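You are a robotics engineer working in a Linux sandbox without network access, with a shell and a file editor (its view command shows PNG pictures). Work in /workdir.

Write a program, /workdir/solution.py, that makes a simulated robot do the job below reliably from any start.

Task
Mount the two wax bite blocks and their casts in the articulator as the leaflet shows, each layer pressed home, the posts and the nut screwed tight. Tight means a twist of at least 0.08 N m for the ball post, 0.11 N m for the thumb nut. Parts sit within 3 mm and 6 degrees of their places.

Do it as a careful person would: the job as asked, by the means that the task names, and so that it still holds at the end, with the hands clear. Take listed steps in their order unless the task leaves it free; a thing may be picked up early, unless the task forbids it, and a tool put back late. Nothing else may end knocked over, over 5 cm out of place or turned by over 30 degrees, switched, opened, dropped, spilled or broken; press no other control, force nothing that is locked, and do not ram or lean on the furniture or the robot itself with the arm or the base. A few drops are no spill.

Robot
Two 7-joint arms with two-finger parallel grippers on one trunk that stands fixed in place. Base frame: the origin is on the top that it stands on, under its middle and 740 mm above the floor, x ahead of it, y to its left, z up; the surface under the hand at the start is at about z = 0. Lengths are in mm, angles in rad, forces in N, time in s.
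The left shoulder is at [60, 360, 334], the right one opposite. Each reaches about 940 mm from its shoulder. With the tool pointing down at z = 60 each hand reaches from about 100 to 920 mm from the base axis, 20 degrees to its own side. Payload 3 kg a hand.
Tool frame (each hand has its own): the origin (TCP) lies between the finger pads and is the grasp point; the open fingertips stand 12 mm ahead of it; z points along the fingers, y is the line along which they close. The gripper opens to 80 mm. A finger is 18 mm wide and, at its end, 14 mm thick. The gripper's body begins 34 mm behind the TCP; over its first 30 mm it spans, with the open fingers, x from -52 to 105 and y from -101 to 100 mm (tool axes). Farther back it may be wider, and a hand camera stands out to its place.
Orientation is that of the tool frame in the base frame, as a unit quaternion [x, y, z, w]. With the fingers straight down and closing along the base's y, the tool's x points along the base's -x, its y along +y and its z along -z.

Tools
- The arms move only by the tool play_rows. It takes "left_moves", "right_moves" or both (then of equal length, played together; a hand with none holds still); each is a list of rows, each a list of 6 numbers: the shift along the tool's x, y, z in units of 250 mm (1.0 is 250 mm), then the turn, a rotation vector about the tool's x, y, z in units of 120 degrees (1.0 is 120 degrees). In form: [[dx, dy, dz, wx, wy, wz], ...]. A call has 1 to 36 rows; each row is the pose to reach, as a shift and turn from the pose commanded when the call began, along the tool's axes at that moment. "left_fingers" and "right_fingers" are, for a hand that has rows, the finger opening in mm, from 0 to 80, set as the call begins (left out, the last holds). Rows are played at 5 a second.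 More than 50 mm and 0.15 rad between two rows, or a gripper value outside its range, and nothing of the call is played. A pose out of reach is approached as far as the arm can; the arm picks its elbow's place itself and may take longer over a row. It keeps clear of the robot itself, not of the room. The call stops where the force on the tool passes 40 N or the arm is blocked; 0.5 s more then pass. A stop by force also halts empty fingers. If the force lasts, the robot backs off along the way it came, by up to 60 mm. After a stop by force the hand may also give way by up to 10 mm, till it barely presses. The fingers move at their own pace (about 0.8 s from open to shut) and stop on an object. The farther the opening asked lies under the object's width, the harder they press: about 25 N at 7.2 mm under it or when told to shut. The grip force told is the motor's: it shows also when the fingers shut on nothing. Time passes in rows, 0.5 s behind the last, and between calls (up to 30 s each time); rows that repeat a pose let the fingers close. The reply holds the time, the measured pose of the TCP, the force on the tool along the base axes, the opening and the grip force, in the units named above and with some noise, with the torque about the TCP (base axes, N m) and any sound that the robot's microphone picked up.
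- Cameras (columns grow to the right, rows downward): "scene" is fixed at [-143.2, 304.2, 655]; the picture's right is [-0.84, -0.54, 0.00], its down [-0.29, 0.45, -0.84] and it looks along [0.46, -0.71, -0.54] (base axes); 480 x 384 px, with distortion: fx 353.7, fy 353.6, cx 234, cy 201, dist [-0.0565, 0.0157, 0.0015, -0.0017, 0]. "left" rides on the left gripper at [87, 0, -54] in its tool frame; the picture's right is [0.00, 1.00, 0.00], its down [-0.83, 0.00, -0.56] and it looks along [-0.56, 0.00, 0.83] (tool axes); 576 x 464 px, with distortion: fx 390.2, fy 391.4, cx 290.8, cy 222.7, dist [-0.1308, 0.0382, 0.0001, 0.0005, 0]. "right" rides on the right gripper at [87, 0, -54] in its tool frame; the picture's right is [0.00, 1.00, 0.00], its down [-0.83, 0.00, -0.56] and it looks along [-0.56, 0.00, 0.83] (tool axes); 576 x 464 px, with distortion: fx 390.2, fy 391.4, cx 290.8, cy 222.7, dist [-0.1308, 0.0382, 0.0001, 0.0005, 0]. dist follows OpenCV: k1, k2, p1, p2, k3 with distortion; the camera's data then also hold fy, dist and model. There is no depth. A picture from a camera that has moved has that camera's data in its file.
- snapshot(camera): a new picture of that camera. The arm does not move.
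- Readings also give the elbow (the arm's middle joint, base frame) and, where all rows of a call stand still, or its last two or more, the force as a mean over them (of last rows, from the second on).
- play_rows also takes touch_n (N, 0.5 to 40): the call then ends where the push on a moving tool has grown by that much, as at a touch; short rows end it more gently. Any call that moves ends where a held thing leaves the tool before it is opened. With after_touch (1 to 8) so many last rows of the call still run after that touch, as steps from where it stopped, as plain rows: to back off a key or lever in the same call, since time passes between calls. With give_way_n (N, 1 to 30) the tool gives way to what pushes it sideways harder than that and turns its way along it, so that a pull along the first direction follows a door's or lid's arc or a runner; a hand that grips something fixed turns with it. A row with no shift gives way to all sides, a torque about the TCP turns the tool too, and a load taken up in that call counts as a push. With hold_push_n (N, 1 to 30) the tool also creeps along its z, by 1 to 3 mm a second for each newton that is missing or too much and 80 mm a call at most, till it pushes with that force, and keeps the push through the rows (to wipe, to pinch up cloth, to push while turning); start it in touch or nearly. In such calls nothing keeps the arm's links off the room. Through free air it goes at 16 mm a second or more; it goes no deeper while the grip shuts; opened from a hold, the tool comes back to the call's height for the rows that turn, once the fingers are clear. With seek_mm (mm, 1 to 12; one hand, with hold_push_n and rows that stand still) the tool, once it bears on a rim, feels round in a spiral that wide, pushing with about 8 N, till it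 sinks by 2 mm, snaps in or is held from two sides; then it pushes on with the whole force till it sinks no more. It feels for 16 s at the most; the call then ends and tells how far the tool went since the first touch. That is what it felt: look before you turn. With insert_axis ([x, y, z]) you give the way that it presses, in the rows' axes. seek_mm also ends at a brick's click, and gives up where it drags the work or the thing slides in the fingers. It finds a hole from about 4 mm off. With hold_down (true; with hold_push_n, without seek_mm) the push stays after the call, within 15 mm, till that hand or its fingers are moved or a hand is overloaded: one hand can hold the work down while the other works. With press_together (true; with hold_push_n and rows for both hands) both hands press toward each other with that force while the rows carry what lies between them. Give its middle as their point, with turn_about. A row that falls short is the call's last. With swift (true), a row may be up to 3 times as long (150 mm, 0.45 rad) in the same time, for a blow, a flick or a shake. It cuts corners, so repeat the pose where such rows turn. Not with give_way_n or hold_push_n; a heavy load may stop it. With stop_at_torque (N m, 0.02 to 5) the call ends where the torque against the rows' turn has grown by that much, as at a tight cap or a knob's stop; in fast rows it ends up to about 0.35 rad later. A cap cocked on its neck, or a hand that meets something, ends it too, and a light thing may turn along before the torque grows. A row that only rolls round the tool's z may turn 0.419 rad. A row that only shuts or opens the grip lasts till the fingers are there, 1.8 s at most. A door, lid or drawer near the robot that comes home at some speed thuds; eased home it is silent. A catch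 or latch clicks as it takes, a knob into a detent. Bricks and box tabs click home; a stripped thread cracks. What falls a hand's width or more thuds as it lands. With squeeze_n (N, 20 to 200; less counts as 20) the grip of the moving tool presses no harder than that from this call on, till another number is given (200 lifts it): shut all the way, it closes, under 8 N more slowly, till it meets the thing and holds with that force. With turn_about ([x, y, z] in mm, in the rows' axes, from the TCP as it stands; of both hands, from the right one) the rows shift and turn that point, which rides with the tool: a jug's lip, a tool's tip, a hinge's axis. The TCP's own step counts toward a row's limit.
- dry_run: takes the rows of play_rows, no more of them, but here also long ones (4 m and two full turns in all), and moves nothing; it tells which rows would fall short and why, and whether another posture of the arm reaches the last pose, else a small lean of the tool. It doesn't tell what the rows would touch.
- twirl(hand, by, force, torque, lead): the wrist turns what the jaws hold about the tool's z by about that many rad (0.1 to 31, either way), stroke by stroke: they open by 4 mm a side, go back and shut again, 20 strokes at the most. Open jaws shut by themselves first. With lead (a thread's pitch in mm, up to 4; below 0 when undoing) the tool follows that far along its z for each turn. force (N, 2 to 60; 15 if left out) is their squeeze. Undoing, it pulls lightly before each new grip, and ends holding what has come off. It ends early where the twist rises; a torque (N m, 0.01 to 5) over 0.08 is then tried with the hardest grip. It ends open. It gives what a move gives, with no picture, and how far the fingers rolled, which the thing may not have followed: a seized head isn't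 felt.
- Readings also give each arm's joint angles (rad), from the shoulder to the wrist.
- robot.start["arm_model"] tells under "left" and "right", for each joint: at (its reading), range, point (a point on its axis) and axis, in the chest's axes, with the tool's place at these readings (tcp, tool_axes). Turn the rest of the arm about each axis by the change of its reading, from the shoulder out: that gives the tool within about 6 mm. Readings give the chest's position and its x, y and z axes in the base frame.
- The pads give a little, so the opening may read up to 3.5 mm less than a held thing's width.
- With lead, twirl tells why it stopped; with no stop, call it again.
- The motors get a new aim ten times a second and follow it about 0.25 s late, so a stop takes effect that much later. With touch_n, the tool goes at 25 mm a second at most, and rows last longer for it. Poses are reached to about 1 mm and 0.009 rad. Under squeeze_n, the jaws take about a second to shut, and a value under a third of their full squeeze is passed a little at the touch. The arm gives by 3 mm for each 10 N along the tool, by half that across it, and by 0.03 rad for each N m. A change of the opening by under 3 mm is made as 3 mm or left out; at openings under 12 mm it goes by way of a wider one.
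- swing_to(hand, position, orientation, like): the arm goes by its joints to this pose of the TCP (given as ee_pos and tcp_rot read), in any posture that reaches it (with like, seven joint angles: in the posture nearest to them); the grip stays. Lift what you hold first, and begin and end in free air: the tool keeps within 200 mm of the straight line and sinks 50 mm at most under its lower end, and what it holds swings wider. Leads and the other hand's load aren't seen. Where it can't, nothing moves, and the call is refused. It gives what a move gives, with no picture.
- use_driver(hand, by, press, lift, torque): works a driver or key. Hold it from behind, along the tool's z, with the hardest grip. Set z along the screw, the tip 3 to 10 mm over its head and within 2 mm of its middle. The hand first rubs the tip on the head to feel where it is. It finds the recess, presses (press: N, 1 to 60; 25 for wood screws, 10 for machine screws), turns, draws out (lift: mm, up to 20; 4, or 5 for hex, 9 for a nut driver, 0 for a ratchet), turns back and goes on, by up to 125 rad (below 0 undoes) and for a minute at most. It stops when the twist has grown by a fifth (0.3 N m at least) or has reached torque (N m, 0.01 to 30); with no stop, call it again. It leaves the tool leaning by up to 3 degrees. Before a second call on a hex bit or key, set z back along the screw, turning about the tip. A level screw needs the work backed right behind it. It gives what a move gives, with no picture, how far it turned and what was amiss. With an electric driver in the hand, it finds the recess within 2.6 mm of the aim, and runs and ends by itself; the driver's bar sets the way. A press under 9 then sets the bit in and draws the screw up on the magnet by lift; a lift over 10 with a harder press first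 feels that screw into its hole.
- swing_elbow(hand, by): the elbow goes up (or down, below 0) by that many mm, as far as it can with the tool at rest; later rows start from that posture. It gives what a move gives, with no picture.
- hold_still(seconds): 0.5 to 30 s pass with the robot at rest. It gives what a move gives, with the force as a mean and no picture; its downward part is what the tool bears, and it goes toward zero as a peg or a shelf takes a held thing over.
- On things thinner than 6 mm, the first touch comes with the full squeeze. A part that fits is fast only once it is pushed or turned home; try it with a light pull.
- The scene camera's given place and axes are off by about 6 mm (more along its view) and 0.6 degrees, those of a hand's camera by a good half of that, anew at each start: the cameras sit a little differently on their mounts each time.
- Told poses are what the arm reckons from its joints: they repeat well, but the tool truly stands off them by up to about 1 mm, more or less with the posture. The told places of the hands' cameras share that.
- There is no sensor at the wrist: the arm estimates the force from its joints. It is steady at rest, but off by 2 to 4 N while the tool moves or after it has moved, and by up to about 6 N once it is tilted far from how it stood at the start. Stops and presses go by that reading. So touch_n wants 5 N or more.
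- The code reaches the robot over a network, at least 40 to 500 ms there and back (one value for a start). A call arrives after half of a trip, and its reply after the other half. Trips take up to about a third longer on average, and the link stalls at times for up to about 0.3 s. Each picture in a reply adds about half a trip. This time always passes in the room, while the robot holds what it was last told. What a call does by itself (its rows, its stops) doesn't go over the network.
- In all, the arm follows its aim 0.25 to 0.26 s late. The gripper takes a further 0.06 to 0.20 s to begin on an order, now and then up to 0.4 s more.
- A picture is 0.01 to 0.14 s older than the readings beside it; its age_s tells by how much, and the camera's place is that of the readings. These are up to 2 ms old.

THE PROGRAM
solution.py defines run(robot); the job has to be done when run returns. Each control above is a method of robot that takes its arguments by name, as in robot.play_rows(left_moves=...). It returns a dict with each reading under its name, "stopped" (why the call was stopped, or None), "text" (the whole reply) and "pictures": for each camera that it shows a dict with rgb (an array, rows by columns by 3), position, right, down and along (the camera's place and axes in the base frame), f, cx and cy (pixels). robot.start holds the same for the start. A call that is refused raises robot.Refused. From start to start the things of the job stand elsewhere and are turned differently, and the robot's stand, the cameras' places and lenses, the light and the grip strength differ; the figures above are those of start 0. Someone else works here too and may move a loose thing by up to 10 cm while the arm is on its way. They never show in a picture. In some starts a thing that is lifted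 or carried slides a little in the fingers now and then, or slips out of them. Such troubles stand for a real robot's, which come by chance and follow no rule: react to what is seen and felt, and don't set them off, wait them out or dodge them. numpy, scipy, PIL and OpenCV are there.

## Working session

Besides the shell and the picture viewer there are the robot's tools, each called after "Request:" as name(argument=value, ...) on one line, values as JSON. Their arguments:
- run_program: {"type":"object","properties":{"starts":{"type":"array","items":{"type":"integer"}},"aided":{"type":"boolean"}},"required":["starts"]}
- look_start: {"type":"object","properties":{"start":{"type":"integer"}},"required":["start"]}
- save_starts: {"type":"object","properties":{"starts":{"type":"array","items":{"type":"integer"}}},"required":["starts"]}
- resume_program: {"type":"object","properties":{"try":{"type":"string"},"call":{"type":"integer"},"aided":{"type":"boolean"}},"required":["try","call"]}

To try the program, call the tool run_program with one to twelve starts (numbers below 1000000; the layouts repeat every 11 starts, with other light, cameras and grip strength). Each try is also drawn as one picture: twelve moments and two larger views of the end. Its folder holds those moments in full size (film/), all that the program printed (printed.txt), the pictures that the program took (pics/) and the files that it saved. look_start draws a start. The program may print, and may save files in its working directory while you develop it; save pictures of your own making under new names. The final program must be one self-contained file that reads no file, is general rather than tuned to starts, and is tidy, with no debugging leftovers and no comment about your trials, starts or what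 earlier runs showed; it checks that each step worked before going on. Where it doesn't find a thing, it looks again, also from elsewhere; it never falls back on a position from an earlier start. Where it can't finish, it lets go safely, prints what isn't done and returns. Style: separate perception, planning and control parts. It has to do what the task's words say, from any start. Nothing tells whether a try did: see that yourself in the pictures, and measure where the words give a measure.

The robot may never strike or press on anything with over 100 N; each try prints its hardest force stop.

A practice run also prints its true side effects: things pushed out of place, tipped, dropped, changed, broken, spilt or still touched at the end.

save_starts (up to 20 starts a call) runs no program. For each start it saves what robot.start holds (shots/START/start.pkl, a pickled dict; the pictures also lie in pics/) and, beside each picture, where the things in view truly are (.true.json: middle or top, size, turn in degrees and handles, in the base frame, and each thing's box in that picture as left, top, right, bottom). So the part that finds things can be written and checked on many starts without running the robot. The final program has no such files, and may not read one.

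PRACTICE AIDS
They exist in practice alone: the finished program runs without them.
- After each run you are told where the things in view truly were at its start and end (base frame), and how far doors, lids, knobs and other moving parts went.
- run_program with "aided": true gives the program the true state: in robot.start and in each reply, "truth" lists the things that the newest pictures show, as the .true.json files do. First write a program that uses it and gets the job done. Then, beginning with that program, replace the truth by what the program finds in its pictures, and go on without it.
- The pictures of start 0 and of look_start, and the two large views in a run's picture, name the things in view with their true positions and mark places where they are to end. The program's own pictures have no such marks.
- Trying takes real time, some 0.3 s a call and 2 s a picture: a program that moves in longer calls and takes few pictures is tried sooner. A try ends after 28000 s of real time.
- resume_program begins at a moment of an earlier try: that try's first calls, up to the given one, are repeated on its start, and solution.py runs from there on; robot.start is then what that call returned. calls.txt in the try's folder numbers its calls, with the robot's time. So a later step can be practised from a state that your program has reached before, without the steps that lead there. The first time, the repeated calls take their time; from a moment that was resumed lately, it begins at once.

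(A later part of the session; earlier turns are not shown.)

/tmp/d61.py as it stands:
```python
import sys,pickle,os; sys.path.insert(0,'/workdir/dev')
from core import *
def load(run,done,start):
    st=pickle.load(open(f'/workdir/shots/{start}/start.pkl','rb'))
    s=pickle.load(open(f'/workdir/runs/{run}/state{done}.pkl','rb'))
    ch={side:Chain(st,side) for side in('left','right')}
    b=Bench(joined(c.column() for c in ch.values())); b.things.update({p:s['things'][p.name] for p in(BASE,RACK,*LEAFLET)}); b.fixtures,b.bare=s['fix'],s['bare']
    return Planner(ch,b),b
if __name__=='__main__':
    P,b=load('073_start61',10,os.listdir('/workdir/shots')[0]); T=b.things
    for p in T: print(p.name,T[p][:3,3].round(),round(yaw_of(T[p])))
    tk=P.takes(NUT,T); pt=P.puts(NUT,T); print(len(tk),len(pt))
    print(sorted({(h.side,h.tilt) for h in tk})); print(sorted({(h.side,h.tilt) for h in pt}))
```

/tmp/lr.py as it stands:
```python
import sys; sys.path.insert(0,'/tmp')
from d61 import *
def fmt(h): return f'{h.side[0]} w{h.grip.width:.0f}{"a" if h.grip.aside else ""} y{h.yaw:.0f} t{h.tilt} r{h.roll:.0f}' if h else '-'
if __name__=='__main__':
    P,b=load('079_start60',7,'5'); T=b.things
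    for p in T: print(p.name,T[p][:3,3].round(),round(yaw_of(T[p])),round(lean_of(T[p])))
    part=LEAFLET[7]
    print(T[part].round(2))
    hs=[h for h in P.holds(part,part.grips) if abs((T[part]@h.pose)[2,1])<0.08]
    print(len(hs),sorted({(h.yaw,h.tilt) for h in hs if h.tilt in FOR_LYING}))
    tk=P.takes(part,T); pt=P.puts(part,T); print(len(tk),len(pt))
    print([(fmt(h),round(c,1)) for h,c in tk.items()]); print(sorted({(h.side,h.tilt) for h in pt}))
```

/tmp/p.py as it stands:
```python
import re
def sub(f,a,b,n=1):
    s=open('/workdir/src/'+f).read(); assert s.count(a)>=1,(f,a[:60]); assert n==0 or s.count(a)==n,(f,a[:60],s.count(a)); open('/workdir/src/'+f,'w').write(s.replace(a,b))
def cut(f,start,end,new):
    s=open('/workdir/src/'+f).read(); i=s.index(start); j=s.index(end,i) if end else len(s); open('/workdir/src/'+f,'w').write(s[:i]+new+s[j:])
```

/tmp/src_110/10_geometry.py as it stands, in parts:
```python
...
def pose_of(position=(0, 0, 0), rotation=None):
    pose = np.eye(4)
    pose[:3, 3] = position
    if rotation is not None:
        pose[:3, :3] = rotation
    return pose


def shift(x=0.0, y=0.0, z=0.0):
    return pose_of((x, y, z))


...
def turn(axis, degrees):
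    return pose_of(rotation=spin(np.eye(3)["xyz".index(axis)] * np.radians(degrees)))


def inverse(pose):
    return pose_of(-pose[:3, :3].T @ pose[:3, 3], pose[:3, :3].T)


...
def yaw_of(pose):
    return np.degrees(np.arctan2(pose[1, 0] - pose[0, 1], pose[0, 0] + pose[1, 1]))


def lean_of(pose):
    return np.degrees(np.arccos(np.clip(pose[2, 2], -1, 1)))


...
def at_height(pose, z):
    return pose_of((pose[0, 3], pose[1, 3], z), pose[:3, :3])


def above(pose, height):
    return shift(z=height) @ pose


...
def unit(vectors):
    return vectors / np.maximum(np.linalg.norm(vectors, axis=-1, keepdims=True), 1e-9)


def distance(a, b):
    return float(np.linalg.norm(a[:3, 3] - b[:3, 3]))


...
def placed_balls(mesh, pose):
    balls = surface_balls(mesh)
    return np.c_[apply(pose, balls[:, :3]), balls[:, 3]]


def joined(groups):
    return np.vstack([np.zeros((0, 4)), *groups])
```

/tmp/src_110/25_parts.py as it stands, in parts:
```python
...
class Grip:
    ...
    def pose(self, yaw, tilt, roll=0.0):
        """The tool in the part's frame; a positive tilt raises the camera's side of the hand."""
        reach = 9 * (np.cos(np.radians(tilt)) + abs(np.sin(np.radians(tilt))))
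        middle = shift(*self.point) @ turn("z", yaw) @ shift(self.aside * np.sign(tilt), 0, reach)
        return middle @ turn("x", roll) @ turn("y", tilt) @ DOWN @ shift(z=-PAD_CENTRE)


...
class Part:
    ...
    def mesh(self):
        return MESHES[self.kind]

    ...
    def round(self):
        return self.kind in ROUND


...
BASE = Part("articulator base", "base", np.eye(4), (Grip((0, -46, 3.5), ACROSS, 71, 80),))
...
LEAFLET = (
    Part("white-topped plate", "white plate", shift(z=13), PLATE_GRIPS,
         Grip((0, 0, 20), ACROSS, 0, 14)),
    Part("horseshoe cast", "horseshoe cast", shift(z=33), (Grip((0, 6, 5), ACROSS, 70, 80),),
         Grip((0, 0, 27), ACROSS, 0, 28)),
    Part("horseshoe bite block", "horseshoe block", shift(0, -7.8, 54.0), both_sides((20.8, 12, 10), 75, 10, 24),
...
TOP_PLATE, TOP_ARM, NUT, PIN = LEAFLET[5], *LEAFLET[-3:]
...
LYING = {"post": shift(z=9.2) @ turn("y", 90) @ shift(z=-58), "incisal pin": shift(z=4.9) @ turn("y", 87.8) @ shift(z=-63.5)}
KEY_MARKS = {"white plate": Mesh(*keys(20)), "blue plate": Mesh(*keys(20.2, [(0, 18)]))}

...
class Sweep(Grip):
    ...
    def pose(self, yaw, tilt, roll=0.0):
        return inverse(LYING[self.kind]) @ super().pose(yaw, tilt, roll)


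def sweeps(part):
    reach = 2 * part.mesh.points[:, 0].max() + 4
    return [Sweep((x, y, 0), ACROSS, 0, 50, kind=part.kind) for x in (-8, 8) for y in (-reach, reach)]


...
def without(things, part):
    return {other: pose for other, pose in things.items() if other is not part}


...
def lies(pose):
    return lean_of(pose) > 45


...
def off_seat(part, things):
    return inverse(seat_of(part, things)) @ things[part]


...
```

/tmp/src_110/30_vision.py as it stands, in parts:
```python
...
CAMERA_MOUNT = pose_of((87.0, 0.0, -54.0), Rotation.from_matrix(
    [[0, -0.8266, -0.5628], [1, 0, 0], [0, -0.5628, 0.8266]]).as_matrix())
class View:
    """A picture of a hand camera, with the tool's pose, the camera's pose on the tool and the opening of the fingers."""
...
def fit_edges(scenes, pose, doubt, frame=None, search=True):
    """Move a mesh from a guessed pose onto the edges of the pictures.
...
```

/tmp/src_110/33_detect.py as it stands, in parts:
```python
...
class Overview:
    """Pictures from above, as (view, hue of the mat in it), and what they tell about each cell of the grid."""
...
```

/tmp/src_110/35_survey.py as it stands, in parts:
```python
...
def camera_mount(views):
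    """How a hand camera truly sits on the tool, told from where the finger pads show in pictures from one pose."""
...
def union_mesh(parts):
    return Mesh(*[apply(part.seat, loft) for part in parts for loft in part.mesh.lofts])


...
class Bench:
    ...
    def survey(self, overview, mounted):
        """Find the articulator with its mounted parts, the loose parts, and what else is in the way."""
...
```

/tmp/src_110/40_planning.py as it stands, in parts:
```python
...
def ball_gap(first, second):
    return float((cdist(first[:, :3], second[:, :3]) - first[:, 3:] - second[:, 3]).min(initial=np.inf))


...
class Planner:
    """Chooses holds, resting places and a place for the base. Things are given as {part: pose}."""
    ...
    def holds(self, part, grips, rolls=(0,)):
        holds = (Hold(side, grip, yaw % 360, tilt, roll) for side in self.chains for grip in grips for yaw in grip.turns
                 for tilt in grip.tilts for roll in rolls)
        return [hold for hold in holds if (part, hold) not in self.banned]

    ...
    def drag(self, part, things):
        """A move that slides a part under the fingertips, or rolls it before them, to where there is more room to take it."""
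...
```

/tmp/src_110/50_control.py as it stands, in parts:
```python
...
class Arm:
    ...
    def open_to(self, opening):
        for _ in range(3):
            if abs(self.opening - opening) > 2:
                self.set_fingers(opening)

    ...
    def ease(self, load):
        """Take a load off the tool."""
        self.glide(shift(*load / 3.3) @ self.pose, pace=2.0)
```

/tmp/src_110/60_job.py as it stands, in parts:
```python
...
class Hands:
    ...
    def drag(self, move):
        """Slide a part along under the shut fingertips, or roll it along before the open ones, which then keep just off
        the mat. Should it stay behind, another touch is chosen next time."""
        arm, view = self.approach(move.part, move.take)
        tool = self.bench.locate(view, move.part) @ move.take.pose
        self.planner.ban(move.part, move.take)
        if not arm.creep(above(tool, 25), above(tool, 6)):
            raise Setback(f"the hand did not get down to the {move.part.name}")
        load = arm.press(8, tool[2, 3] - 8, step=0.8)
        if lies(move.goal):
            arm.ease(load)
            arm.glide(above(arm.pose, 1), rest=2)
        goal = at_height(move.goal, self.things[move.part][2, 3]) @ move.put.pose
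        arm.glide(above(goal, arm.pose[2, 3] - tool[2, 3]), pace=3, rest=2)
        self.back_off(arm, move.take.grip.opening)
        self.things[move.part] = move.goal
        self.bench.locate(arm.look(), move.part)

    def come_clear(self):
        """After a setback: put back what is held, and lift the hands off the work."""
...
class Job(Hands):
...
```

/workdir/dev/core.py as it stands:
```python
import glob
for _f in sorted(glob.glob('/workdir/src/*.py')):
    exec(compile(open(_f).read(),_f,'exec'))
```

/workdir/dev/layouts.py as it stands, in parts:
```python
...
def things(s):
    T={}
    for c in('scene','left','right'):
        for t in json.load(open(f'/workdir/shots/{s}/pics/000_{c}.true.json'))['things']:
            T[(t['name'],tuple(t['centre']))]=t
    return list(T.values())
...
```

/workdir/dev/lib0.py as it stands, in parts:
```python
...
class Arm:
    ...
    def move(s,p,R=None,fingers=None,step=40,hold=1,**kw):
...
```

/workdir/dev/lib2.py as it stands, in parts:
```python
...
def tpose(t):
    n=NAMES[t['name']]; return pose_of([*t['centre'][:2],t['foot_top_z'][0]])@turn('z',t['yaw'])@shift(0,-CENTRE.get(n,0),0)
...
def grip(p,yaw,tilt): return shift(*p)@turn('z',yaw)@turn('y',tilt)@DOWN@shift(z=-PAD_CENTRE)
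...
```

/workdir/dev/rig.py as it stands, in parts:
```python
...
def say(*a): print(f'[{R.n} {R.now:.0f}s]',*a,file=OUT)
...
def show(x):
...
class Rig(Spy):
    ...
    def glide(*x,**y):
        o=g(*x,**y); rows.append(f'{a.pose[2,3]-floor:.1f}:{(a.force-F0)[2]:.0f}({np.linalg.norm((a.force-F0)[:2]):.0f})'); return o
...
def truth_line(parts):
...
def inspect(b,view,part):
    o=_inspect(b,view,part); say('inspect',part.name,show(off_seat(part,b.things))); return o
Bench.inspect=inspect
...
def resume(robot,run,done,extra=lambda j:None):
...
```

```bash
cd /workdir; cat > /tmp/yaw.py <<'E'
import sys,json,glob; sys.path.insert(0,'/workdir/dev')
from lib2 import *
from PIL import Image
np.set_printoptions(precision=1,suppress=True,linewidth=200)
def load(f,mount,w):
    p=json.load(open(f)); p['rgb']=np.array(Image.open(f[:-4]+'png'))
    told=pose_of(p['position'],Rotation.from_matrix(np.array([p['right'],p['down'],p['along']]).T).as_matrix())
    return View(p,told@inverse(CAMERA_MOUNT),mount,w)
def pics(run):
    M={}
    for side in('left','right'):
        fs=sorted(glob.glob(f'/workdir/runs/{run}/pics/*_{side}.json'))[1:]
        M[side]=camera_mount([load(f,CAMERA_MOUNT,w) for f,w in zip(fs,(20,50,80))]).pose
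    for f in sorted(glob.glob(f'/workdir/runs/{run}/pics/*t.json'))[8:]:
        n,side=f.split('/')[-1][:-5].split('_'); yield int(n),side,load(f,M[side],50)
if __name__=='__main__':
    run=sys.argv[1]; x,y,yaw=map(float,sys.argv[2:5])
    B=tpose({'name': 'articulator base','kind':'base','centre':[x,y,12.],'yaw':yaw,'tilt':0,'foot_top_z':[0,23.],'size':[132,170,23]})
    T={int(l.split()[0]):l.split()[1] for l in open(f'runs/{run}/calls.txt') if l[0].isdigit()}
    for n,side,v in pics(run):
        if np.linalg.norm((v.tool-B)[:2,3])>100 or v.tool[2,3]>300: continue
        b=fit_edges([(v,union_mesh([BASE,*LEAFLET[:2]]),[(p.mesh,B@p.seat) for p in LEAFLET[2:4]])],B,(2,2,1,.05,.05,1))
        o=[]
        for p in LEAFLET[2:6]:
            f=fit_edges([(v,p.mesh,[(q.mesh,b.pose@q.seat) for q in LEAFLET[1:(6 if n>int(sys.argv[5]) else 4)] if q is not p])],b.pose@p.seat,(1,1,1,.5,.5,3))
            o.append(f'{p.kind[:6]} {f.support:.2f}/{f.count:3d} {yaw_of(inverse(b.pose)@f.pose):5.1f}')
        print(n,side[0],(inverse(B)@v.camera)[:3,3].round(),f'{b.support:.2f} {yaw_of(b.pose):.1f} |',' | '.join(o))
E
python3 /tmp/yaw.py 110_start132 402 -459 -93 240 | cut -c1-170; sed -n 22,58p src/20_models.py
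```

```text
40 r [ 56.  62. 122.] 0.12 -90.5 | horses 0.08/367   0.3 | palate 0.47/ 37   2.9 | keyed  0.00/  0   0.0 | blue p 0.00/  0   0.0
81 r [ -2. -87. 155.] 0.38 -92.7 | horses 0.14/175  -3.1 | palate 0.00/  0   0.0 | keyed  0.00/  0   0.0 | blue p 0.00/  0   0.0
95 r [  1. -13. 162.] 0.94 -92.7 | horses 0.00/  0   0.0 | palate 0.12/557   4.2 | keyed  0.17/358   0.5 | blue p 0.18/257   0.4
98 r [  1. -14. 140.] 0.96 -92.7 | horses 0.00/  0   0.0 | palate 0.10/655  -0.5 | keyed  0.11/398   0.9 | blue p 0.00/  0   0.0
115 r [  2. -15. 176.] 0.95 -92.6 | horses 0.00/  0   0.0 | palate 0.13/492   3.6 | keyed  0.12/362  -4.9 | blue p 0.13/343  -2.0
128 r [  1. -58. 160.] 0.57 -92.6 | horses 0.25/266   4.7 | palate 0.22/489  -0.7 | keyed  0.21/345   0.4 | blue p 0.14/707   0.7
131 r [  1. -58. 138.] 0.53 -92.7 | horses 0.19/499  -2.6 | palate 0.18/407  -4.3 | keyed  0.19/288  -0.5 | blue p 0.30/159   3.1
150 r [  2. -60. 174.] 0.67 -92.6 | horses 0.39/282   6.3 | palate 0.13/439  -2.3 | keyed  0.17/358  -2.4 | blue p 0.16/597  -0.4
164 r [  1. -77. 161.] 0.68 -92.6 | horses 0.32/400   6.5 | palate 0.45/396   0.8 | keyed  0.22/532  -3.9 | blue p 0.17/654  -0.4
167 r [  5. -76. 139.] 0.61 -92.6 | horses 0.55/419  -3.5 | palate 0.22/555   1.9 | keyed  0.22/352  -1.8 | blue p 0.39/134  -0.4
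184 r [  3. -76. 177.] 0.66 -92.6 | horses 0.72/298  -0.1 | palate 0.20/391   2.0 | keyed  0.17/483   1.0 | blue p 0.23/756   3.6
196 r [ 43.  -9. 215.] 0.67 -92.6 | horses 0.62/136  -1.2 | palate 0.23/399   2.7 | keyed  0.24/400  -0.6 | blue p 0.31/370   8.1
199 r [ 40.  -6. 195.] 0.63 -92.6 | horses 0.73/125  -2.1 | palate 0.26/433  -3.9 | keyed  0.33/376   2.3 | blue p 0.29/399   2.9
219 r [ 40.  -9. 230.] 0.72 -92.6 | horses 0.64/129  -1.7 | palate 0.52/362   0.4 | keyed  0.27/381   3.8 | blue p 0.26/351  -2.1
233 r [  1. -77. 192.] 0.64 -92.6 | horses 0.73/294  -1.9 | palate 0.41/335   1.4 | keyed  0.22/432  -3.2 | blue p 0.14/643  -2.7
236 r [  2. -76. 170.] 0.65 -92.6 | horses 0.72/357  -1.3 | palate 0.35/379  -1.9 | keyed  0.36/503   0.2 | blue p 0.17/702  -1.8
249 r [  0. -78. 208.] 0.60 -92.6 | horses 0.66/239  -1.1 | palate 0.65/ 75   0.5 | keyed  0.91/ 73  -0.4 | blue p 0.18/562  -0.6
254 r [  1. -85. 221.] 0.63 -92.6 | horses 0.62/224  -1.0 | palate 0.78/ 54   2.8 | keyed  0.95/ 66  -0.5 | blue p 0.20/452   0.4
264 r [  1. -86. 220.] 0.63 -92.6 | horses 0.64/234   1.8 | palate 0.70/ 56  -0.6 | keyed  0.94/ 73  -0.5 | blue p 0.20/512  -0.1
278 r [ 84.  -3. 209.] 0.60 -92.5 | horses 0.74/201  -1.6 | palate 0.82/ 38  -5.5 | keyed  0.93/ 80  -0.2 | blue p 0.19/463   1.0
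280 r [ 85.  -3. 187.] 0.62 -92.6 | horses 0.83/248  -2.2 | palate 0.71/ 78  -0.6 | keyed  0.90/113  -0.3 | blue p 0.37/599   0.3
291 r [ 84.  -4. 226.] 0.60 -92.5 | horses 0.69/178  -1.7 | palate 0.79/ 32  -2.6 | keyed  0.89/ 68  -0.9 | blue p 0.87/408  -0.1
295 r [  1. -85. 241.] 0.49 -92.7 | horses 0.55/195   1.7 | palate 0.74/ 48   5.4 | keyed  0.86/ 64  -0.5 | blue p 0.91/400   0.0
312 r [  1. -85. 241.] 0.49 -92.5 | horses 0.53/198  -5.4 | palate 0.70/ 50   9.7 | keyed  0.86/ 65  -0.5 | blue p 0.90/399  -0.3
327 r [ 83. 149. 173.] 0.61 -92.6 | horses 0.44/256  -0.7 | palate 0.51/103   2.3 | keyed  0.60/139   2.3 | blue p 0.33/383  -2.6
330 r [ 83. 148. 151.] 0.61 -92.6 | horses 0.56/296  -5.4 | palate 0.45/125  -2.7 | keyed  0.38/153   1.2 | blue p 0.31/235   3.8
345 r [ 82. 150. 188.] 0.64 -92.6 | horses 0.47/261   1.0 | palate 0.48/ 57   3.3 | keyed  0.68/143   0.4 | blue p 0.54/373   0.9
351 r [ 67. 145. 206.] 0.63 -92.7 | horses 0.61/238  -0.9 | palate 0.74/ 57   1.0 | keyed  0.73/132   0.2 | blue p 0.47/358   0.2
399 r [ 76. 143. 203.] 0.62 -92.5 | horses 0.54/236   1.3 | palate 0.60/ 64   3.4 | keyed  0.55/151  -1.9 | blue p 0.47/353   1.8
414 r [-36. -10. 208.] 0.59 -92.6 | horses 0.00/  0   0.0 | palate 0.00/  0   0.0 | keyed  0.00/  0   0.0 | blue p 0.85/351  -1.4
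416 r [-36.  -9. 185.] 0.49 -92.6 | horses 0.00/  0   0.0 | palate 0.00/  0   0.0 | keyed  0.00/  0   0.0 | blue p 0.81/349  -1.3
430 r [-37. -10. 221.] 0.54 -92.3 | horses 0.00/  0   0.0 | palate 0.00/  0   0.0 | keyed  0.00/  0   0.0 | blue p 0.87/326  -1.4
435 r [ 33.  62. 205.] 0.60 -92.3 | horses 0.50/ 65  -1.3 | palate 0.00/  0   0.0 | keyed  0.84/111  -0.3 | blue p 0.83/359   0.3
518 r [ 25.  25. 203.] 0.54 -92.3 | horses 0.00/  0   0.0 | palate 0.00/  0   0.0 | keyed  0.00/  0   0.0 | blue p 0.78/284   0.2
538 l [ -83. -138.   80.] 0.74 -92.7 | horses 0.51/323  -1.8 | palate 0.52/ 52  -2.4 | keyed  0.00/  0   0.0 | blue p 0.00/  0   0.0
540 l [ -82. -138.   56.] 0.64 -92.8 | horses 0.48/211  -3.4 | palate 0.00/  0   0.0 | keyed  0.00/  0   0.0 | blue p 0.00/  0   0.0
564 l [ -89. -136.   85.] 0.70 -92.8 | horses 0.50/307  -3.5 | palate 0.48/145  -0.0 | keyed  0.00/  0   0.0 | blue p 0.00/  0   0.0
579 r [ -2. -60. 238.] 0.08 -93.5 | horses 0.02/128   0.0 | palate 0.02/ 37  -3.9 | keyed  0.03/ 57   0.1 | blue p 0.16/426   0.5
581 r [ -2. -59. 215.] 0.06 -92.6 | horses 0.02/151  -0.3 | palate 0.02/ 43   0.3 | keyed  0.03/ 63   2.0 | blue p 0.09/501  -1.4
603 r [  0. -61. 241.] 0.24 -91.1 | horses 0.02/121   0.0 | palate 0.02/ 38  -0.2 | keyed  0.04/ 55   0.9 | blue p 0.51/422  -1.9
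622 l [ 36.  20. 293.] 0.41 -92.6 | horses 0.00/  0   0.0 | palate 0.00/  0   0.0 | keyed  0.91/ 30   0.5 | blue p 0.54/258  -1.2
624 l [ 39.  21. 269.] 0.38 -92.5 | horses 0.00/  0   0.0 | palate 0.00/  0   0.0 | keyed  0.86/ 42  -2.7 | blue p 0.60/321  -0.4
638 l [ 38.  21. 307.] 0.39 -92.6 | horses 0.00/  0   0.0 | palate 0.00/  0   0.0 | keyed  0.88/ 31  -1.7 | blue p 0.67/251  -0.6
643 r [-29. -79. 259.] 0.43 -92.6 | horses 0.35/176  -3.1 | palate 0.18/ 43  -0.2 | keyed  0.21/ 58   1.6 | blue p 0.46/373  -0.0
718 r [-42. -73. 253.] 0.45 -92.6 | horses 0.44/192  -3.6 | palate 0.84/ 13  -0.2 | keyed  0.31/ 62  -5.8 | blue p 0.46/376  -3.7
721 r [-30. -79. 253.] 0.42 -92.7 | horses 0.36/189  -1.8 | palate 0.29/ 45  -3.3 | keyed  0.25/ 58  -3.7 | blue p 0.47/361  -3.9
733 r [ -7. -84. 230.] 0.29 -92.7 | horses 0.20/225  -5.1 | palate 0.12/ 69   2.2 | keyed  0.12/ 73  -2.9 | blue p 0.50/407  -3.4
742 r [ -0. -85. 230.] 0.40 -92.5 | horses 0.11/235   4.3 | palate 0.03/ 63   1.4 | keyed  0.09/ 89  -1.0 | blue p 0.54/415   0.7
747 r [-28. -79. 254.] 0.41 -92.7 | horses 0.32/185  -1.7 | palate 0.15/ 47  -5.0 | keyed  0.19/ 56  -0.3 | blue p 0.49/382   0.9
754 r [-41. -72. 253.] 0.44 -92.6 | horses 0.43/181  -3.7 | palate 0.24/ 39  -2.1 | keyed  0.24/ 57  -1.2 | blue p 0.48/393   0.6
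758 r [-81.   1. 263.] 0.57 -92.8 | horses 0.65/140  -1.0 | palate 0.00/  0   0.0 | keyed  0.83/ 54   1.1 | blue p 0.54/327   1.1
760 r [-81.   1. 263.] 0.57 -92.7 | horses 0.64/138  -0.9 | palate 0.00/  0   0.0 | keyed  0.85/ 52   0.8 | blue p 0.54/326   1.1
779 r [-81.   1. 263.] 0.58 -92.7 | horses 0.65/133  -1.4 | palate 0.00/  0   0.0 | keyed  0.84/ 54   0.4 | blue p 0.53/329   0.4
781 r [-81.   1. 263.] 0.58 -92.7 | horses 0.64/134  -1.3 | palate 0.00/  0   0.0 | keyed  0.86/ 55   0.0 | blue p 0.53/330   0.5
794 r [ -24. -127.  367.] 0.56 -92.6 | horses 0.53/128  -0.4 | palate 0.20/ 33  -3.5 | keyed  0.30/ 38  -3.3 | blue p 0.51/212  -1.2
796 r [ -23. -108.  345.] 0.53 -92.5 | horses 0.35/113   0.3 | palate 0.45/ 33   3.9 | keyed  0.28/ 34  -0.4 | blue p 0.51/231  -0.9
819 r [ -23. -127.  276.] 0.53 -92.6 | horses 0.33/206  -1.3 | palate 0.28/ 61   5.4 | keyed  0.29/ 64   8.7 | blue p 0.42/369   0.1
823 r [ 45.  62. 254.] 0.34 -93.0 | horses 0.39/ 93  -1.6 | palate 0.00/  0   0.0 | keyed  0.43/139   1.9 | blue p 0.54/413   0.1
    return lathe([(radius, z), (radius, z + 0.05)], x, y, 12)


def heel(side):
    angles = np.arange(8) * np.pi / 4
    return [np.c_[side * (x + half_width * np.cos(angles)), np.full(8, y), z + half_height * np.sin(angles)]
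            for x, half_width, y, z, half_height in ((23.1, 13.2, 21, 15.1, 7.6), (23.8, 9.9, 29, 14.6, 4.9),
                                                     (24.2, 5.5, 33.6, 11.6, 5.5))]


MESHES = {
    "base": Mesh(
        slab(rounded(mirrored([(22, -90), (40, -20), (40, 35), (66, 46), (66, 80)]), 4), 3.5, 13, (0, 60)),
        spot(6.8, 13), *keys(13), lathe([(3.9, 13), (3.6, 16), (2.2, 19)], *PEG, 10),
        *[lathe([(3, 13), (3, 21.5), (2, 22.5)], x, y, 10) for x, y in STUDS]),
    "white plate": Mesh(prism(PLATE_OUTLINE, [(1, 0), (1, 6.5), (0.93, 13.5), (0.99, 19), (0.985, 20)]), *keys(20)),
    "horseshoe cast": Mesh(
        prism(CAST_OUTLINE, [(1, 0), (1, 6.8)]), heel(1), heel(-1),
        sweep(CAST_ARCH, [(8.2, 6.6), (12.8, 14.9), (12.1, 17.6), (-7.9, 19.8), (-12.2, 15), (-8.1, 6.7)]),
        sweep(CAST_ARCH, [(6.4, 19.4), (4.8, 24.9), (3, 26.4), (-3.8, 26.4), (-4.3, 25.3), (-7.7, 19.6)], 0.9, 17)),
    "horseshoe block": Mesh(
        sweep(WAX_ARCH, [(9.3, 0.9), (8.3, 5.8), (-7.9, 6.5), (-9.6, 1.2)]),
        sweep(WAX_ARCH, [(8.2, 5.8), (5.7, 13), (5.9, 17), (4.4, 20.2), (-5, 20.2), (-6.4, 17), (-6, 12), (-8, 5.8)], 0.93)),
    "palate block": Mesh(
        sweep(WAX_ARCH, [(9.3, 20.1), (7, 15.5), (-6.1, 11.8), (-9.5, 19.7)]),
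        sweep(WAX_ARCH, [(6.7, 15.5), (4.9, 3.2), (4.2, 0.8), (-4.6, 0.8), (-6.4, 3.5), (-6.6, 13.1)], 0.94),
        [np.c_[np.array([15.1, 6.3, -6.3, -15.1]) * scale, np.full(4, y), [19.2, 20, 20, 19.2]]
         for scale, y in ((0.3, -8), (1, 26))]),
    "keyed cast": Mesh(
        prism(CAST_OUTLINE, [(1, 8.8), (1, 21.3)]), *keys(21.3),
        sweep([(0, -20), (7, -17.5), (13, -11), (17.5, -2), (20.5, 9), (22, 21)],
              [(6.5, 8.8), (4.5, 2), (0, 0), (-4.5, 2), (-6.5, 8.8)], 1, 11)),
    "blue plate": Mesh(
        prism(PLATE_OUTLINE, [(0.99, 0), (1, 1.5), (1, 6.5), (0.91, 10), (0.99, 14.8)]),
        prism(PLATE_OUTLINE, [(1, 14.8), (1, 20.2)]), *keys(20.2, [(0, 18)]),
        lathe([(3, 20.2), (3, 36), (2, 37)], sides=10)),
    "post": Mesh(lathe([(9, 0), (9, 66), (9.4, 66.5), (9.4, 93), (3, 101), (3, 107), (4.3, 108.5), (5, 111),
```

```bash
cd /workdir; python3 - <<'E'
s=open('dev/rig.py').read()
s=s.replace("say('inspect',part.name,show(off_seat(part,b.things))); return o","say('inspect',part.name,show(off_seat(part,b.things)),'TRUE',truth_line(LEAFLET[2:6])); return o")
open('dev/rig.py','w').write(s)
E
cat > solution.py <<'E'
import sys; sys.path.insert(0,'/workdir/dev')
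import rig
rig.Job.ATTEMPTS=3
def run(robot): rig.resume(robot,'101_start126',11,lambda j:(j.come_clear(),j.survey(j.mounted)))
E
```

```text
(no output)
```

Request:
resume_program(try="101_start126", call=687)

```text
start 126: the program crashed; ended at 1709 s after 42 calls; force stops 0; side effects: none; picture: runs/111_start126/film.png
truly, at the start (base frame, mm): articulator base middle [303.0, -149.0, 12.0], turned -89.0 degrees; articulator top arm middle [475.0, -162.0, 9.0], turned 0.0 degrees; incisal pin middle [372.0, -380.0, 69.0], turned -92.0 degrees; white-topped mounting plate middle [158.0, -69.0, 13.0], turned -94.0 degrees; horseshoe master cast middle [329.0, -21.0, 14.0], turned -93.0 degrees; horseshoe bite block middle [475.0, -29.0, 10.0], turned -77.0 degrees; palate bite block middle [164.0, -193.0, 10.0], turned -66.0 degrees; keyed master cast middle [314.0, -291.0, 13.0], turned -85.0 degrees; blue-topped mounting plate middle [464.0, -320.0, 19.0], turned -90.0 degrees; ball post middle [265.0, -376.0, 64.0], turned 88.0 degrees; ball post middle [320.0, -378.0, 64.0], turned 88.0 degrees; incisal table middle [373.0, 49.0, 7.0], turned 89.0 degrees; thumb nut middle [322.0, 63.0, 8.0], turned 86.0 degrees; post holder middle [320.0, -378.0, 17.0], turned -92.0 degrees; bite leaflet middle [642.0, -160.0, 133.0], turned -90.0 degrees; orange towel middle [251.0, -583.0, 18.0], its own corners [[272.0, -569.0, 3.0], [321.0, -685.0, 12.0], [185.0, -613.0, 6.0], [235.0, -440.0, 3.0]], 34% lying open
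truly, at the end (base frame, mm): articulator base middle [303.0, -149.0, 12.0], turned -89.0 degrees; articulator top arm middle [306.0, -150.0, 128.0], turned -89.0 degrees; incisal pin middle [240.0, -151.0, 90.0], turned 117.0 degrees; white-topped mounting plate middle [308.0, -149.0, 26.0], turned -89.0 degrees; horseshoe master cast middle [306.0, -149.0, 47.0], turned -88.0 degrees; horseshoe bite block middle [301.0, -149.0, 64.0], turned -91.0 degrees; palate bite block middle [301.0, -149.0, 85.0], turned -91.0 degrees; keyed master cast middle [307.0, -149.0, 101.0], turned -91.0 degrees; blue-topped mounting plate middle [308.0, -149.0, 127.0], turned -91.0 degrees; ball post middle [371.0, -98.0, 71.0], turned 126.0 degrees; ball post middle [372.0, -198.0, 71.0], turned -155.0 degrees; incisal table middle [240.0, -150.0, 20.0], turned -43.0 degrees; thumb nut middle [308.0, -149.0, 144.0], turned -80.0 degrees; orange towel middle [251.0, -583.0, 18.0], its own corners [[272.0, -569.0, 3.0], [321.0, -685.0, 12.0], [185.0, -613.0, 6.0], [235.0, -440.0, 3.0]], 34% lying open
Traceback (most recent call last):
  File "solution.py", line 4, in run
    def run(robot): rig.resume(robot,'101_start126',11,lambda j:(j.come_clear(),j.survey(j.mounted)))
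                    ~~~~~~~~~~^^^^^^^^^^^^^^^^^^^^^^^^^^^^^^^^^^^^^^^^^^^^^^^^^^^^^^^^^^^^^^^^^^^^^^^
  File "/workdir/dev/rig.py", line 112, in resume
    j=begin(robot); restore(j,run,done); extra(j)
                                         ~~~~~^^^
  File "solution.py", line 4, in <lambda>
    def run(robot): rig.resume(robot,'101_start126',11,lambda j:(j.come_clear(),j.survey(j.mounted)))
                                                                                ~~~~~~~~^^^^^^^^^^^
  File "/workdir/dev/rig.py", line 24, in g
    o=f(self,*a,**k)
  File "/workdir/src/60_job.py", line 127, in survey
    self.bench.survey(self.overview(260, -60), mounted)
    ~~~~~~~~~~~~~~~~~^^^^^^^^^^^^^^^^^^^^^^^^^^^^^^^^^^
  File "/workdir/src/35_survey.py", line 110, in survey
    raise NotFound(f"not found: the {' and the '.join(missing)}")
core.NotFound: not found: the incisal pin
```

```bash
cd /workdir; d=$(ls -d runs/* | tail -1); echo $d; grep -v "fit measure_held s=0.[0-4]" $d/trace.txt | cut -c1-150 | head -70
```

```text
runs/111_start126
[678 0s] come_clear
[678 0s] survey (white-topped plate, horseshoe cast, horseshoe bite block, palate bite block, keyed cast, blue-topped plate, first ball post, second b
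[692 1654s] SETBACK not found: the incisal pin
[706 1682s] SETBACK not found: the incisal pin
[720 1709s] SETBACK not found: the incisal pin
```

```bash
cd /workdir; cat > solution.py <<'E'
import sys; sys.path.insert(0,'/workdir/dev')
import rig
from rig import *
Job.ATTEMPTS=3
def lay(j):
    a=j.arms['left']; print('held',a.opening,a.pose[:3,3])
    if a.opening>8:
        a.glide(shift(25,-95,0)@a.pose,pace=10); a.glide(at_height(a.pose,175),pace=10)
        p=a.pose; a.glide(pose_of(p[:3,3]+(-45,8,-30),(turn('z',-20)@turn('y',-30)@turn('z',20)@p)[:3,:3]),pace=5,touch_n=8)
        a.open_to(40); a.glide(above(a.pose,120))
    j.come_clear(); j.survey(j.mounted); print('pin',j.things[PIN][:3,3],lean_of(j.things[PIN]))
    takes=Planner.takes; start=j.things[PIN].copy()
    def only_shank(s,part,things,holds=None):
        o=takes(s,part,things,holds)
        return {h:c for h,c in o.items() if h.grip.width<10} if distance(things[PIN],start)<85 else o
    Planner.takes=only_shank
def run(robot): rig.resume(robot,'101_start126',11,lay)
E
```

```text
(no output)
```

Request:
resume_program(try="101_start126", call=687)

```text
start 126: the program ran to its end; ended at 1824 s after 74 calls; force stops 0; side effects: none; picture: runs/112_start126/film.png
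truly, at the start (base frame, mm): articulator base middle [303.0, -149.0, 12.0], turned -89.0 degrees; articulator top arm middle [475.0, -162.0, 9.0], turned 0.0 degrees; incisal pin middle [372.0, -380.0, 69.0], turned -92.0 degrees; white-topped mounting plate middle [158.0, -69.0, 13.0], turned -94.0 degrees; horseshoe master cast middle [329.0, -21.0, 14.0], turned -93.0 degrees; horseshoe bite block middle [475.0, -29.0, 10.0], turned -77.0 degrees; palate bite block middle [164.0, -193.0, 10.0], turned -66.0 degrees; keyed master cast middle [314.0, -291.0, 13.0], turned -85.0 degrees; blue-topped mounting plate middle [464.0, -320.0, 19.0], turned -90.0 degrees; ball post middle [265.0, -376.0, 64.0], turned 88.0 degrees; ball post middle [320.0, -378.0, 64.0], turned 88.0 degrees; incisal table middle [373.0, 49.0, 7.0], turned 89.0 degrees; thumb nut middle [322.0, 63.0, 8.0], turned 86.0 degrees; post holder middle [320.0, -378.0, 17.0], turned -92.0 degrees; bite leaflet middle [642.0, -160.0, 133.0], turned -90.0 degrees; orange towel middle [251.0, -583.0, 18.0], its own corners [[272.0, -569.0, 3.0], [321.0, -685.0, 12.0], [185.0, -613.0, 6.0], [235.0, -440.0, 3.0]], 34% lying open
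truly, at the end (base frame, mm): articulator base middle [303.0, -149.0, 12.0], turned -89.0 degrees; articulator top arm middle [306.0, -150.0, 128.0], turned -89.0 degrees; incisal pin middle [201.0, -251.0, 5.0], turned -105.0 degrees; white-topped mounting plate middle [308.0, -149.0, 26.0], turned -89.0 degrees; horseshoe master cast middle [306.0, -149.0, 47.0], turned -88.0 degrees; horseshoe bite block middle [301.0, -149.0, 64.0], turned -91.0 degrees; palate bite block middle [301.0, -149.0, 85.0], turned -91.0 degrees; keyed master cast middle [307.0, -149.0, 101.0], turned -91.0 degrees; blue-topped mounting plate middle [308.0, -149.0, 127.0], turned -91.0 degrees; ball post middle [371.0, -98.0, 71.0], turned 126.0 degrees; ball post middle [372.0, -198.0, 71.0], turned -155.0 degrees; incisal table middle [240.0, -150.0, 20.0], turned -43.0 degrees; thumb nut middle [308.0, -149.0, 144.0], turned -80.0 degrees; orange towel middle [251.0, -583.0, 18.0], its own corners [[272.0, -569.0, 3.0], [321.0, -685.0, 12.0], [185.0, -613.0, 6.0], [235.0, -440.0, 3.0]], 34% lying open; post holder middle [320.0, -378.0, 17.0], turned -92.0 degrees
held 12.7 [ 239.5 -150.9  294.7]
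pin [ 268.  -258.9    2.4] 87.80053830053753
Trying again: there is no room to take the incisal pin and put it on.
Trying again: there is no room to take the incisal pin and put it on.
nted,part]),'loose',j.loose_fits(part))
                            ~~~~~~^^^^^^^^
  File "/workdir/src/60_job.py", line 297, in mount
    self.put_on(self.bring(part))
                ~~~~~~~~~~^^^^^^
  File "/workdir/src/60_job.py", line 342, in bring
    raise Setback(f"there is no room to take the {part.name} and put it on")
core.Setback: there is no room to take the incisal pin and put it on

1823s 11 snaps 4 pops 0 thuds
```

```bash
cd /workdir; d=$(ls -d runs/* | tail -1); echo $d; grep -v "fit measure_held s=0.[0-4]" $d/trace.txt | cut -c1-150 | head -70
```

```text
runs/112_start126
[681 1640s]    ! left hand out of reach, approached as far as the arm can: row 10 (row 10: the arm would meet the other arm; short by 7.0 mm and 0.07 
[683 1644s]    ! left hand out of reach, approached as far as the arm can: row 4 (row 4: the arm would meet the other arm; short by 17.0 mm and 0.0 ra
[683 1644s] come_clear
[683 1644s] survey (white-topped plate, horseshoe cast, horseshoe bite block, palate bite block, keyed cast, blue-topped plate, first ball post, secon
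[698 1668s] ===== incisal pin
[698 1668s] towards_mounting incisal pin . -> <incisal pin 13.8 l w0 y270 t-14 r0 > l w0 y270 t0 r0 @[ 258.3 -282.     2.4  157.2   87.8]>
[698 1668s] drag <incisal pin 13.8 l w0 y270 t-14 r0 > l w0 y270 t0 r0 @[ 258.3 -282.     2.4  157.2   87.8]>
[704 1707s]      fit locate s=0.63 n=331 d=[ 0.   0.5  1.1 -0.3 -0.   0. ]
[717 1725s]    press over floor 13.4:0(0) 13.4:0(0) 12.3:-1(1) 11.0:-0(1) 10.1:0(1) 10.1:0(1) 9.1:-0(1) 8.4:1(1) 8.4:3(2) 8.4:5(3) 8.4:6(1) 8.3:9(3)
[722 1733s]      fit locate s=0.59 n=298 d=[-0.  -5.1  0.6  0.3 -0.  -0. ]
[722 1733s] towards_mounting incisal pin . -> <incisal pin inf - > - @None>
[722 1733s] SETBACK there is no room to take the incisal pin and put it on
[722 1733s] come_clear
[723 1752s] survey (white-topped plate, horseshoe cast, horseshoe bite block, palate bite block, keyed cast, blue-topped plate, first ball post, secon
[738 1777s] ===== incisal pin
[738 1777s] towards_mounting incisal pin . -> <incisal pin inf - > - @None>
[738 1777s] SETBACK there is no room to take the incisal pin and put it on
[738 1777s] come_clear
[738 1777s] survey (white-topped plate, horseshoe cast, horseshoe bite block, palate bite block, keyed cast, blue-topped plate, first ball post, secon
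[752 1823s] ===== incisal pin
[752 1823s] towards_mounting incisal pin . -> <incisal pin inf - > - @None>
[752 1823s] SETBACK there is no room to take the incisal pin and put it on
[752 1823s] come_clear
Traceback (most recent call last):
  File "/workdir/dev/rig.py", line 115, in resume
    j.persist(j.mount,part); j.mounted.append(part); j.loose_before=j.loose_fits(part)
    ~~~~~~~~~^^^^^^^^^^^^^^
  File "/workdir/src/60_job.py", line 280, in persist
    return step(*arguments)
  File "/workdir/dev/rig.py", line 84, in mount
    say('=====',part.name); _mount(j,part); say('TRUE',truth_line([*j.mounted,part]),'loose',j.loose_fits(part))
                            ~~~~~~^^^^^^^^
  File "/workdir/src/60_job.py", line 297, in mount
    self.put_on(self.bring(part))
                ~~~~~~~~~~^^^^^^
  File "/workdir/src/60_job.py", line 342, in bring
    raise Setback(f"there is no room to take the {part.name} and put it on")
core.Setback: there is no room to take the incisal pin and put it on
```

```bash
cd /workdir; cat > /tmp/b3.py <<'E'
import sys,time; sys.path.insert(0,'/tmp')
from lr import *
np.set_printoptions(precision=1,suppress=True,linewidth=200)
L=pickle.load(open('runs/112_start126/log.pkl','rb')); s=pickle.load(open('runs/101_start126/state11.pkl','rb'))
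P,b=load('101_start126',11,'124'); T=b.things
V=lambda e:View(e['pic'],e['tool'],e['mount'],e['w'])
b.survey(Overview([(V(e),s['arms'][e['side']][1]) for e in L if 723<e['n']<=738]),list(LEAFLET[:11])); p0=T[PIN]
pickle.dump(dict(things={k.name:v for k,v in b.things.items()},fix=b.fixtures,bare=b.bare),open('runs/101_start126/state98.pkl','wb'))
balls = joined([b.fixtures, *(placed_balls(other.mesh, T[other]) for other in without(T, PIN))])
for d in (-25,0,12,25,37,50,80):
    T[PIN]=shift(*(p0[:2,1]*d))@p0
    tk=P.takes(PIN,T); sw=P.takes(PIN,T,P.holds(PIN,sweeps(PIN)))
    print(d,round(ball_gap(placed_balls(PIN.mesh,T[PIN]),balls)),[(fmt(h),h.grip.point[2],round(float(tk[h]),1)) for h in sorted(tk,key=tk.get)[:3]],'| sweeps',[(fmt(h),h.grip.point[0],round(float(sw[h]),1)) for h in sorted(sw,key=sw.get) if h.grip.point[1]<0][:4])
T[PIN]=p0; m=P.drag(PIN,T); print(m.cost,fmt(m.take),fmt(m.put))
E
time python3 /tmp/b3.py
```

```text
-25 50 [] | sweeps [('l w0 y270 t-14 r0', -8, 2.5), ('r w0 y270 t-14 r0', -8, 3.0), ('l w0 y270 t-7 r0', 8, 4.4), ('l w0 y270 t-7 r0', -8, 4.4)]
0 75 [] | sweeps [('l w0 y270 t0 r0', -8, 3.5)]
12 63 [('l w6a y0 t-105 r0', 25, 4.8), ('l w6a y180 t105 r0', 25, 4.9)] | sweeps []
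25 51 [('l w6a y180 t105 r0', 25, 3.6)] | sweeps []
37 40 [('l w6a y180 t105 r0', 25, 4.0)] | sweeps []
50 28 [] | sweeps [('l w0 y90 t-14 r0', -8, 3.6), ('l w0 y90 t-20 r0', -8, 4.1), ('l w0 y90 t-20 r0', 8, 4.1)]
80 14 [] | sweeps []
inf - -
real	0m16.164s
user	0m17.350s
sys	0m0.975s
```

```bash
cd /workdir; cat > /tmp/ed1.py <<'E'
import sys; sys.path.insert(0,'/tmp')
from p import *
sub('60_job.py','''        if lies(move.goal):
            arm.ease(load)
            arm.glide(above(arm.pose, 1), rest=2)
        goal = at_height(move.goal, self.things[move.part][2, 3]) @ move.put.pose
''','''        goal = at_height(move.goal, self.things[move.part][2, 3]) @ move.put.pose
        if lies(move.goal):
            arm.ease(load)
            arm.glide(above(arm.pose, 1), rest=2)
            goal = shift(*SWEEP_GAP * unit((goal - tool)[:2, 3])) @ goal
''')
sub('25_parts.py','''    reach = 2 * part.mesh.points[:, 0].max() + 4
''','''    reach = SWEEP_GAP + (12 if part is PIN else 18)
''')
sub('25_parts.py','''KEY_MARKS = ''','''SWEEP_GAP = 5.0
KEY_MARKS = ''')
E
python3 /tmp/ed1.py; sed -i 's/shift(25,-95,0)/shift(25,85,0)/; s/(-45,8,-30)/(-45,-8,-30)/' solution.py; grep -n "^def unit" -A3 src/10*
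```

```text
94:def unit(vectors):
95-    return vectors / np.maximum(np.linalg.norm(vectors, axis=-1, keepdims=True), 1e-9)
96-
97-
```

Request:
resume_program(try="101_start126", call=687)

```text
start 126: the program ran to its end; ended at 2089 s after 223 calls; force stops 2, the hardest at 54 N; side effects: none; picture: runs/113_start126/film.png
truly, at the start (base frame, mm): articulator base middle [303.0, -149.0, 12.0], turned -89.0 degrees; articulator top arm middle [475.0, -162.0, 9.0], turned 0.0 degrees; incisal pin middle [372.0, -380.0, 69.0], turned -92.0 degrees; white-topped mounting plate middle [158.0, -69.0, 13.0], turned -94.0 degrees; horseshoe master cast middle [329.0, -21.0, 14.0], turned -93.0 degrees; horseshoe bite block middle [475.0, -29.0, 10.0], turned -77.0 degrees; palate bite block middle [164.0, -193.0, 10.0], turned -66.0 degrees; keyed master cast middle [314.0, -291.0, 13.0], turned -85.0 degrees; blue-topped mounting plate middle [464.0, -320.0, 19.0], turned -90.0 degrees; ball post middle [265.0, -376.0, 64.0], turned 88.0 degrees; ball post middle [320.0, -378.0, 64.0], turned 88.0 degrees; incisal table middle [373.0, 49.0, 7.0], turned 89.0 degrees; thumb nut middle [322.0, 63.0, 8.0], turned 86.0 degrees; post holder middle [320.0, -378.0, 17.0], turned -92.0 degrees; bite leaflet middle [642.0, -160.0, 133.0], turned -90.0 degrees; orange towel middle [251.0, -583.0, 18.0], its own corners [[272.0, -569.0, 3.0], [321.0, -685.0, 12.0], [185.0, -613.0, 6.0], [235.0, -440.0, 3.0]], 34% lying open
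truly, at the end (base frame, mm): articulator base middle [303.0, -149.0, 12.0], turned -89.0 degrees; articulator top arm middle [306.0, -150.0, 128.0], turned -89.0 degrees; incisal pin middle [240.0, -151.0, 90.0], turned 57.0 degrees; white-topped mounting plate middle [308.0, -149.0, 26.0], turned -89.0 degrees; horseshoe master cast middle [306.0, -149.0, 47.0], turned -88.0 degrees; horseshoe bite block middle [301.0, -149.0, 64.0], turned -90.0 degrees; palate bite block middle [301.0, -149.0, 85.0], turned -90.0 degrees; keyed master cast middle [307.0, -149.0, 101.0], turned -91.0 degrees; blue-topped mounting plate middle [308.0, -149.0, 127.0], turned -91.0 degrees; ball post middle [371.0, -98.0, 71.0], turned 126.0 degrees; ball post middle [372.0, -198.0, 71.0], turned -155.0 degrees; incisal table middle [240.0, -150.0, 20.0], turned -43.0 degrees; thumb nut middle [308.0, -149.0, 144.0], turned -80.0 degrees; post holder middle [320.0, -378.0, 17.0], turned -92.0 degrees; waxed lower denture middle [340.0, 130.0, 11.0], turned -84.0 degrees; blue stone cast middle [244.0, 130.0, 11.0], turned -95.0 degrees
held 12.7 [ 239.5 -150.9  294.7]
pin [274.  -94.9   2.4] 87.80000257812533
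Trying again: the left hand was stopped as it rose.
2088s 21 snaps 14 pops 1 thuds
```

```bash
cd /workdir; d=$(ls -d runs/* | tail -1); echo $d; grep -v "fit measure_held s=0.[0-4]" $d/trace.txt | cut -c1-150 | head -60
```

```text
runs/113_start126
[683 1644s] come_clear
[683 1644s] survey (white-topped plate, horseshoe cast, horseshoe bite block, palate bite block, keyed cast, blue-topped plate, first ball post, secon
[697 1664s] ===== incisal pin
[697 1664s] towards_mounting incisal pin . -> <incisal pin 5.1 l w6a y0 t-75 r0 > l w6a y0 t-75 r0 @[127.3 129.3   2.5 -69.1  87.8]>
[697 1664s] take incisal pin l w6a y0 t-75 r0
[703 1700s]      fit locate s=0.69 n=267 d=[ 0.  -1.4 -1.  -0.6 -0.   0. ]
[706 1707s]    grasp w=4.7 f=31.0
[707 1710s] set_down [127.3 129.3   2.5 -69.1  87.8] l w6a y0 t-75 r0
[708 1713s]    ! heard: thud | stopped in row 7 (left hand): the held thing left the tool; the commanded pose is now the measured one
[708 1713s] SETBACK the left hand was stopped as it rose
[708 1713s] come_clear
[708 1713s] SETBACK the incisal pin slipped out of the fingers
[710 1717s] survey (white-topped plate, horseshoe cast, horseshoe bite block, palate bite block, keyed cast, blue-topped plate, first ball post, secon
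[724 1737s] ===== incisal pin
[724 1737s] towards_mounting incisal pin . -> <incisal pin 5.4 l w6a y180 t75 r0 > l w6a y180 t75 r0 @[126.9 129.1   2.5 -68.7  87.8]>
[724 1737s] take incisal pin l w6a y180 t75 r0
[730 1775s]      fit locate s=0.70 n=188 d=[ 0.  -0.5 -0.8  0.  -0.  -0. ]
[733 1782s]    grasp w=4.7 f=31.3
[734 1784s] set_down [126.9 129.1   2.5 -68.7  87.8] l w6a y180 t75 r0
[739 1798s]      fit measure_held s=0.78 n=172 d=[ 0.1  0.1 -0.7  1.1 -0.   0. ]
[745 1808s]    press over floor 7.0:0(0) 6.1:1(1) 4.9:1(1) 4.5:3(1) 4.5:8(2)
[748 1814s] towards_mounting incisal pin . -> <incisal pin 2.2 l w14a y0 t-57 r0 > l w14a y190 t-57 r0 @[ 239.2 -150.9   26.2  -88.7    0.3]>
[748 1814s] take incisal pin l w14a y0 t-57 r0
[752 1829s]      fit locate s=0.58 n=255 d=[ 0.  -0.4 -0.4 -0.3  0.  -0. ]
[755 1836s]    grasp w=12.7 f=31.0
[759 1850s] put_on l w14a y190 t-57 r0
[760 1850s]      fit measure_held s=0.71 n=273 d=[ 1.2 -0.  -0.3 -0.2 -0.1  0. ]
[762 1852s]      fit measure_held s=0.73 n=273 d=[ 0.4  0.  -0.2  0.1 -0.1  0. ]
[769 1862s]    ! heard: pop
[770 1863s]    ! heard: pop, pop
[770 1863s]    press over floor 7.6:0(0) 6.6:2(0) 6.5:4(0) 4.5:4(2) 4.0:7(1)
[771 1865s] lower [ 240.8 -157.9  150.3  101.3  122.9] -> 105.89
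[773 1866s]      fit measure_held s=0.77 n=276 d=[-0.4 -0.1 -0.9 -0.8 -0.   0. ]
[775 1868s]      fit measure_held s=0.79 n=277 d=[ 0.4 -0.  -0.3  0.  -0.  -0. ]
[784 1881s]    ! heard: snap
[785 1882s]    ! heard: snap
[786 1883s]    press over floor 8.0:-0(1) 7.0:0(1) 5.2:-1(2) 4.8:2(1) 4.1:4(2) 1.5:1(1) 0.6:-1(1) -0.9:-1(2)
[791 1896s]    press over floor 6.0:-0(2) 4.9:-0(2) 4.2:2(2) 3.8:7(3)
[792 1897s] lower [ 240.5 -156.8  149.7  100.6  122.9] -> 0.78
[795 1902s]      fit locate_group s=0.70 n=638 d=[-0.2 -0.2  0.2  0.1 -0.  -1.2]
[795 1902s]      fit locate s=0.70 n=122 d=[ 0.8 -0.3 -1.3 -0.2  0.   0. ]
[795 1902s] inspect incisal pin [ 0.8 -0.3 -1.3  0.   0.2] TRUE 
[795 1902s] TRUE  loose 1
[795 1902s] mounted_hold thumb nut . (Grip(point=(0, -13, 14.8), turns=(0, 10, 20, 30, 40, 50, 60,) -> l w0 y230 t0 r0
[799 1912s]      fit locate_group s=0.64 n=425 d=[ 0.4  1.3 -0.5 -0.   0.   1.2]
[799 1912s]      fit locate_group s=0.74 n=321 d=[ 0.7 -0.2 -0.7  0.   0.4  0.1]
[799 1912s]      fit locate_group s=0.75 n=273 d=[-1.5 -0.4  1.4  0.3  0.  -3.1]
[799 1912s] stack [-1.5 -0.4  1.4 -3.1  0. ] TRUE 
[799 1912s] press_home thumb nut
[799 1912s] mounted_hold thumb nut . (Grip(point=(0, -13, 14.8), turns=(0, 10, 20, 30, 40, 50, 60,) -> l w0 y230 t0 r0
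[801 1912s]      fit locate_group s=0.77 n=1128 d=[-1.   0.1  0.  -0.  -0.1 -0.3]
[801 1912s]      fit locate s=0.95 n=143 d=[-1.5 -0.2  2.   0.6 -0.8  0. ]
[801 1912s] inspect thumb nut [-0.5 -0.3  0.9  0.3  1. ] TRUE 
[815 1939s]    press over floor 15.4:1(1) 14.2:1(1) 13.4:1(1) 11.8:1(1) 11.0:1(1) 9.9:1(1) 9.8:6(1) 9.8:7(1) 9.8:10(3) 9.7:11(1) 9.7:13(2) 9.7:14(1) 9
[818 1944s]      fit locate_group s=0.76 n=1079 d=[ 0.4 -0.1  0.2 -0.  -0.1 -0.3]
[818 1944s]      fit locate s=0.95 n=137 d=[ 0.4  0.   0.1  0.2  0.  -0. ]
[818 1944s] inspect thumb nut [-0.5 -0.2  0.8  0.7  1.1] TRUE 
[818 1944s] mounted_hold thumb nut . (Grip(point=(0, -13, 14.8), turns=(0, 10, 20, 30, 40, 50, 60,) -> l w0 y110 t0 r0
[821 1956s]      fit locate_group s=0.75 n=1267 d=[-0.4 -1.5  0.3 -0.  -0.1  0.2]
[821 1956s]      fit locate s=0.91 n=128 d=[-0.4 -1.1 -0.5 -1.6  0.1 -0. ]
```

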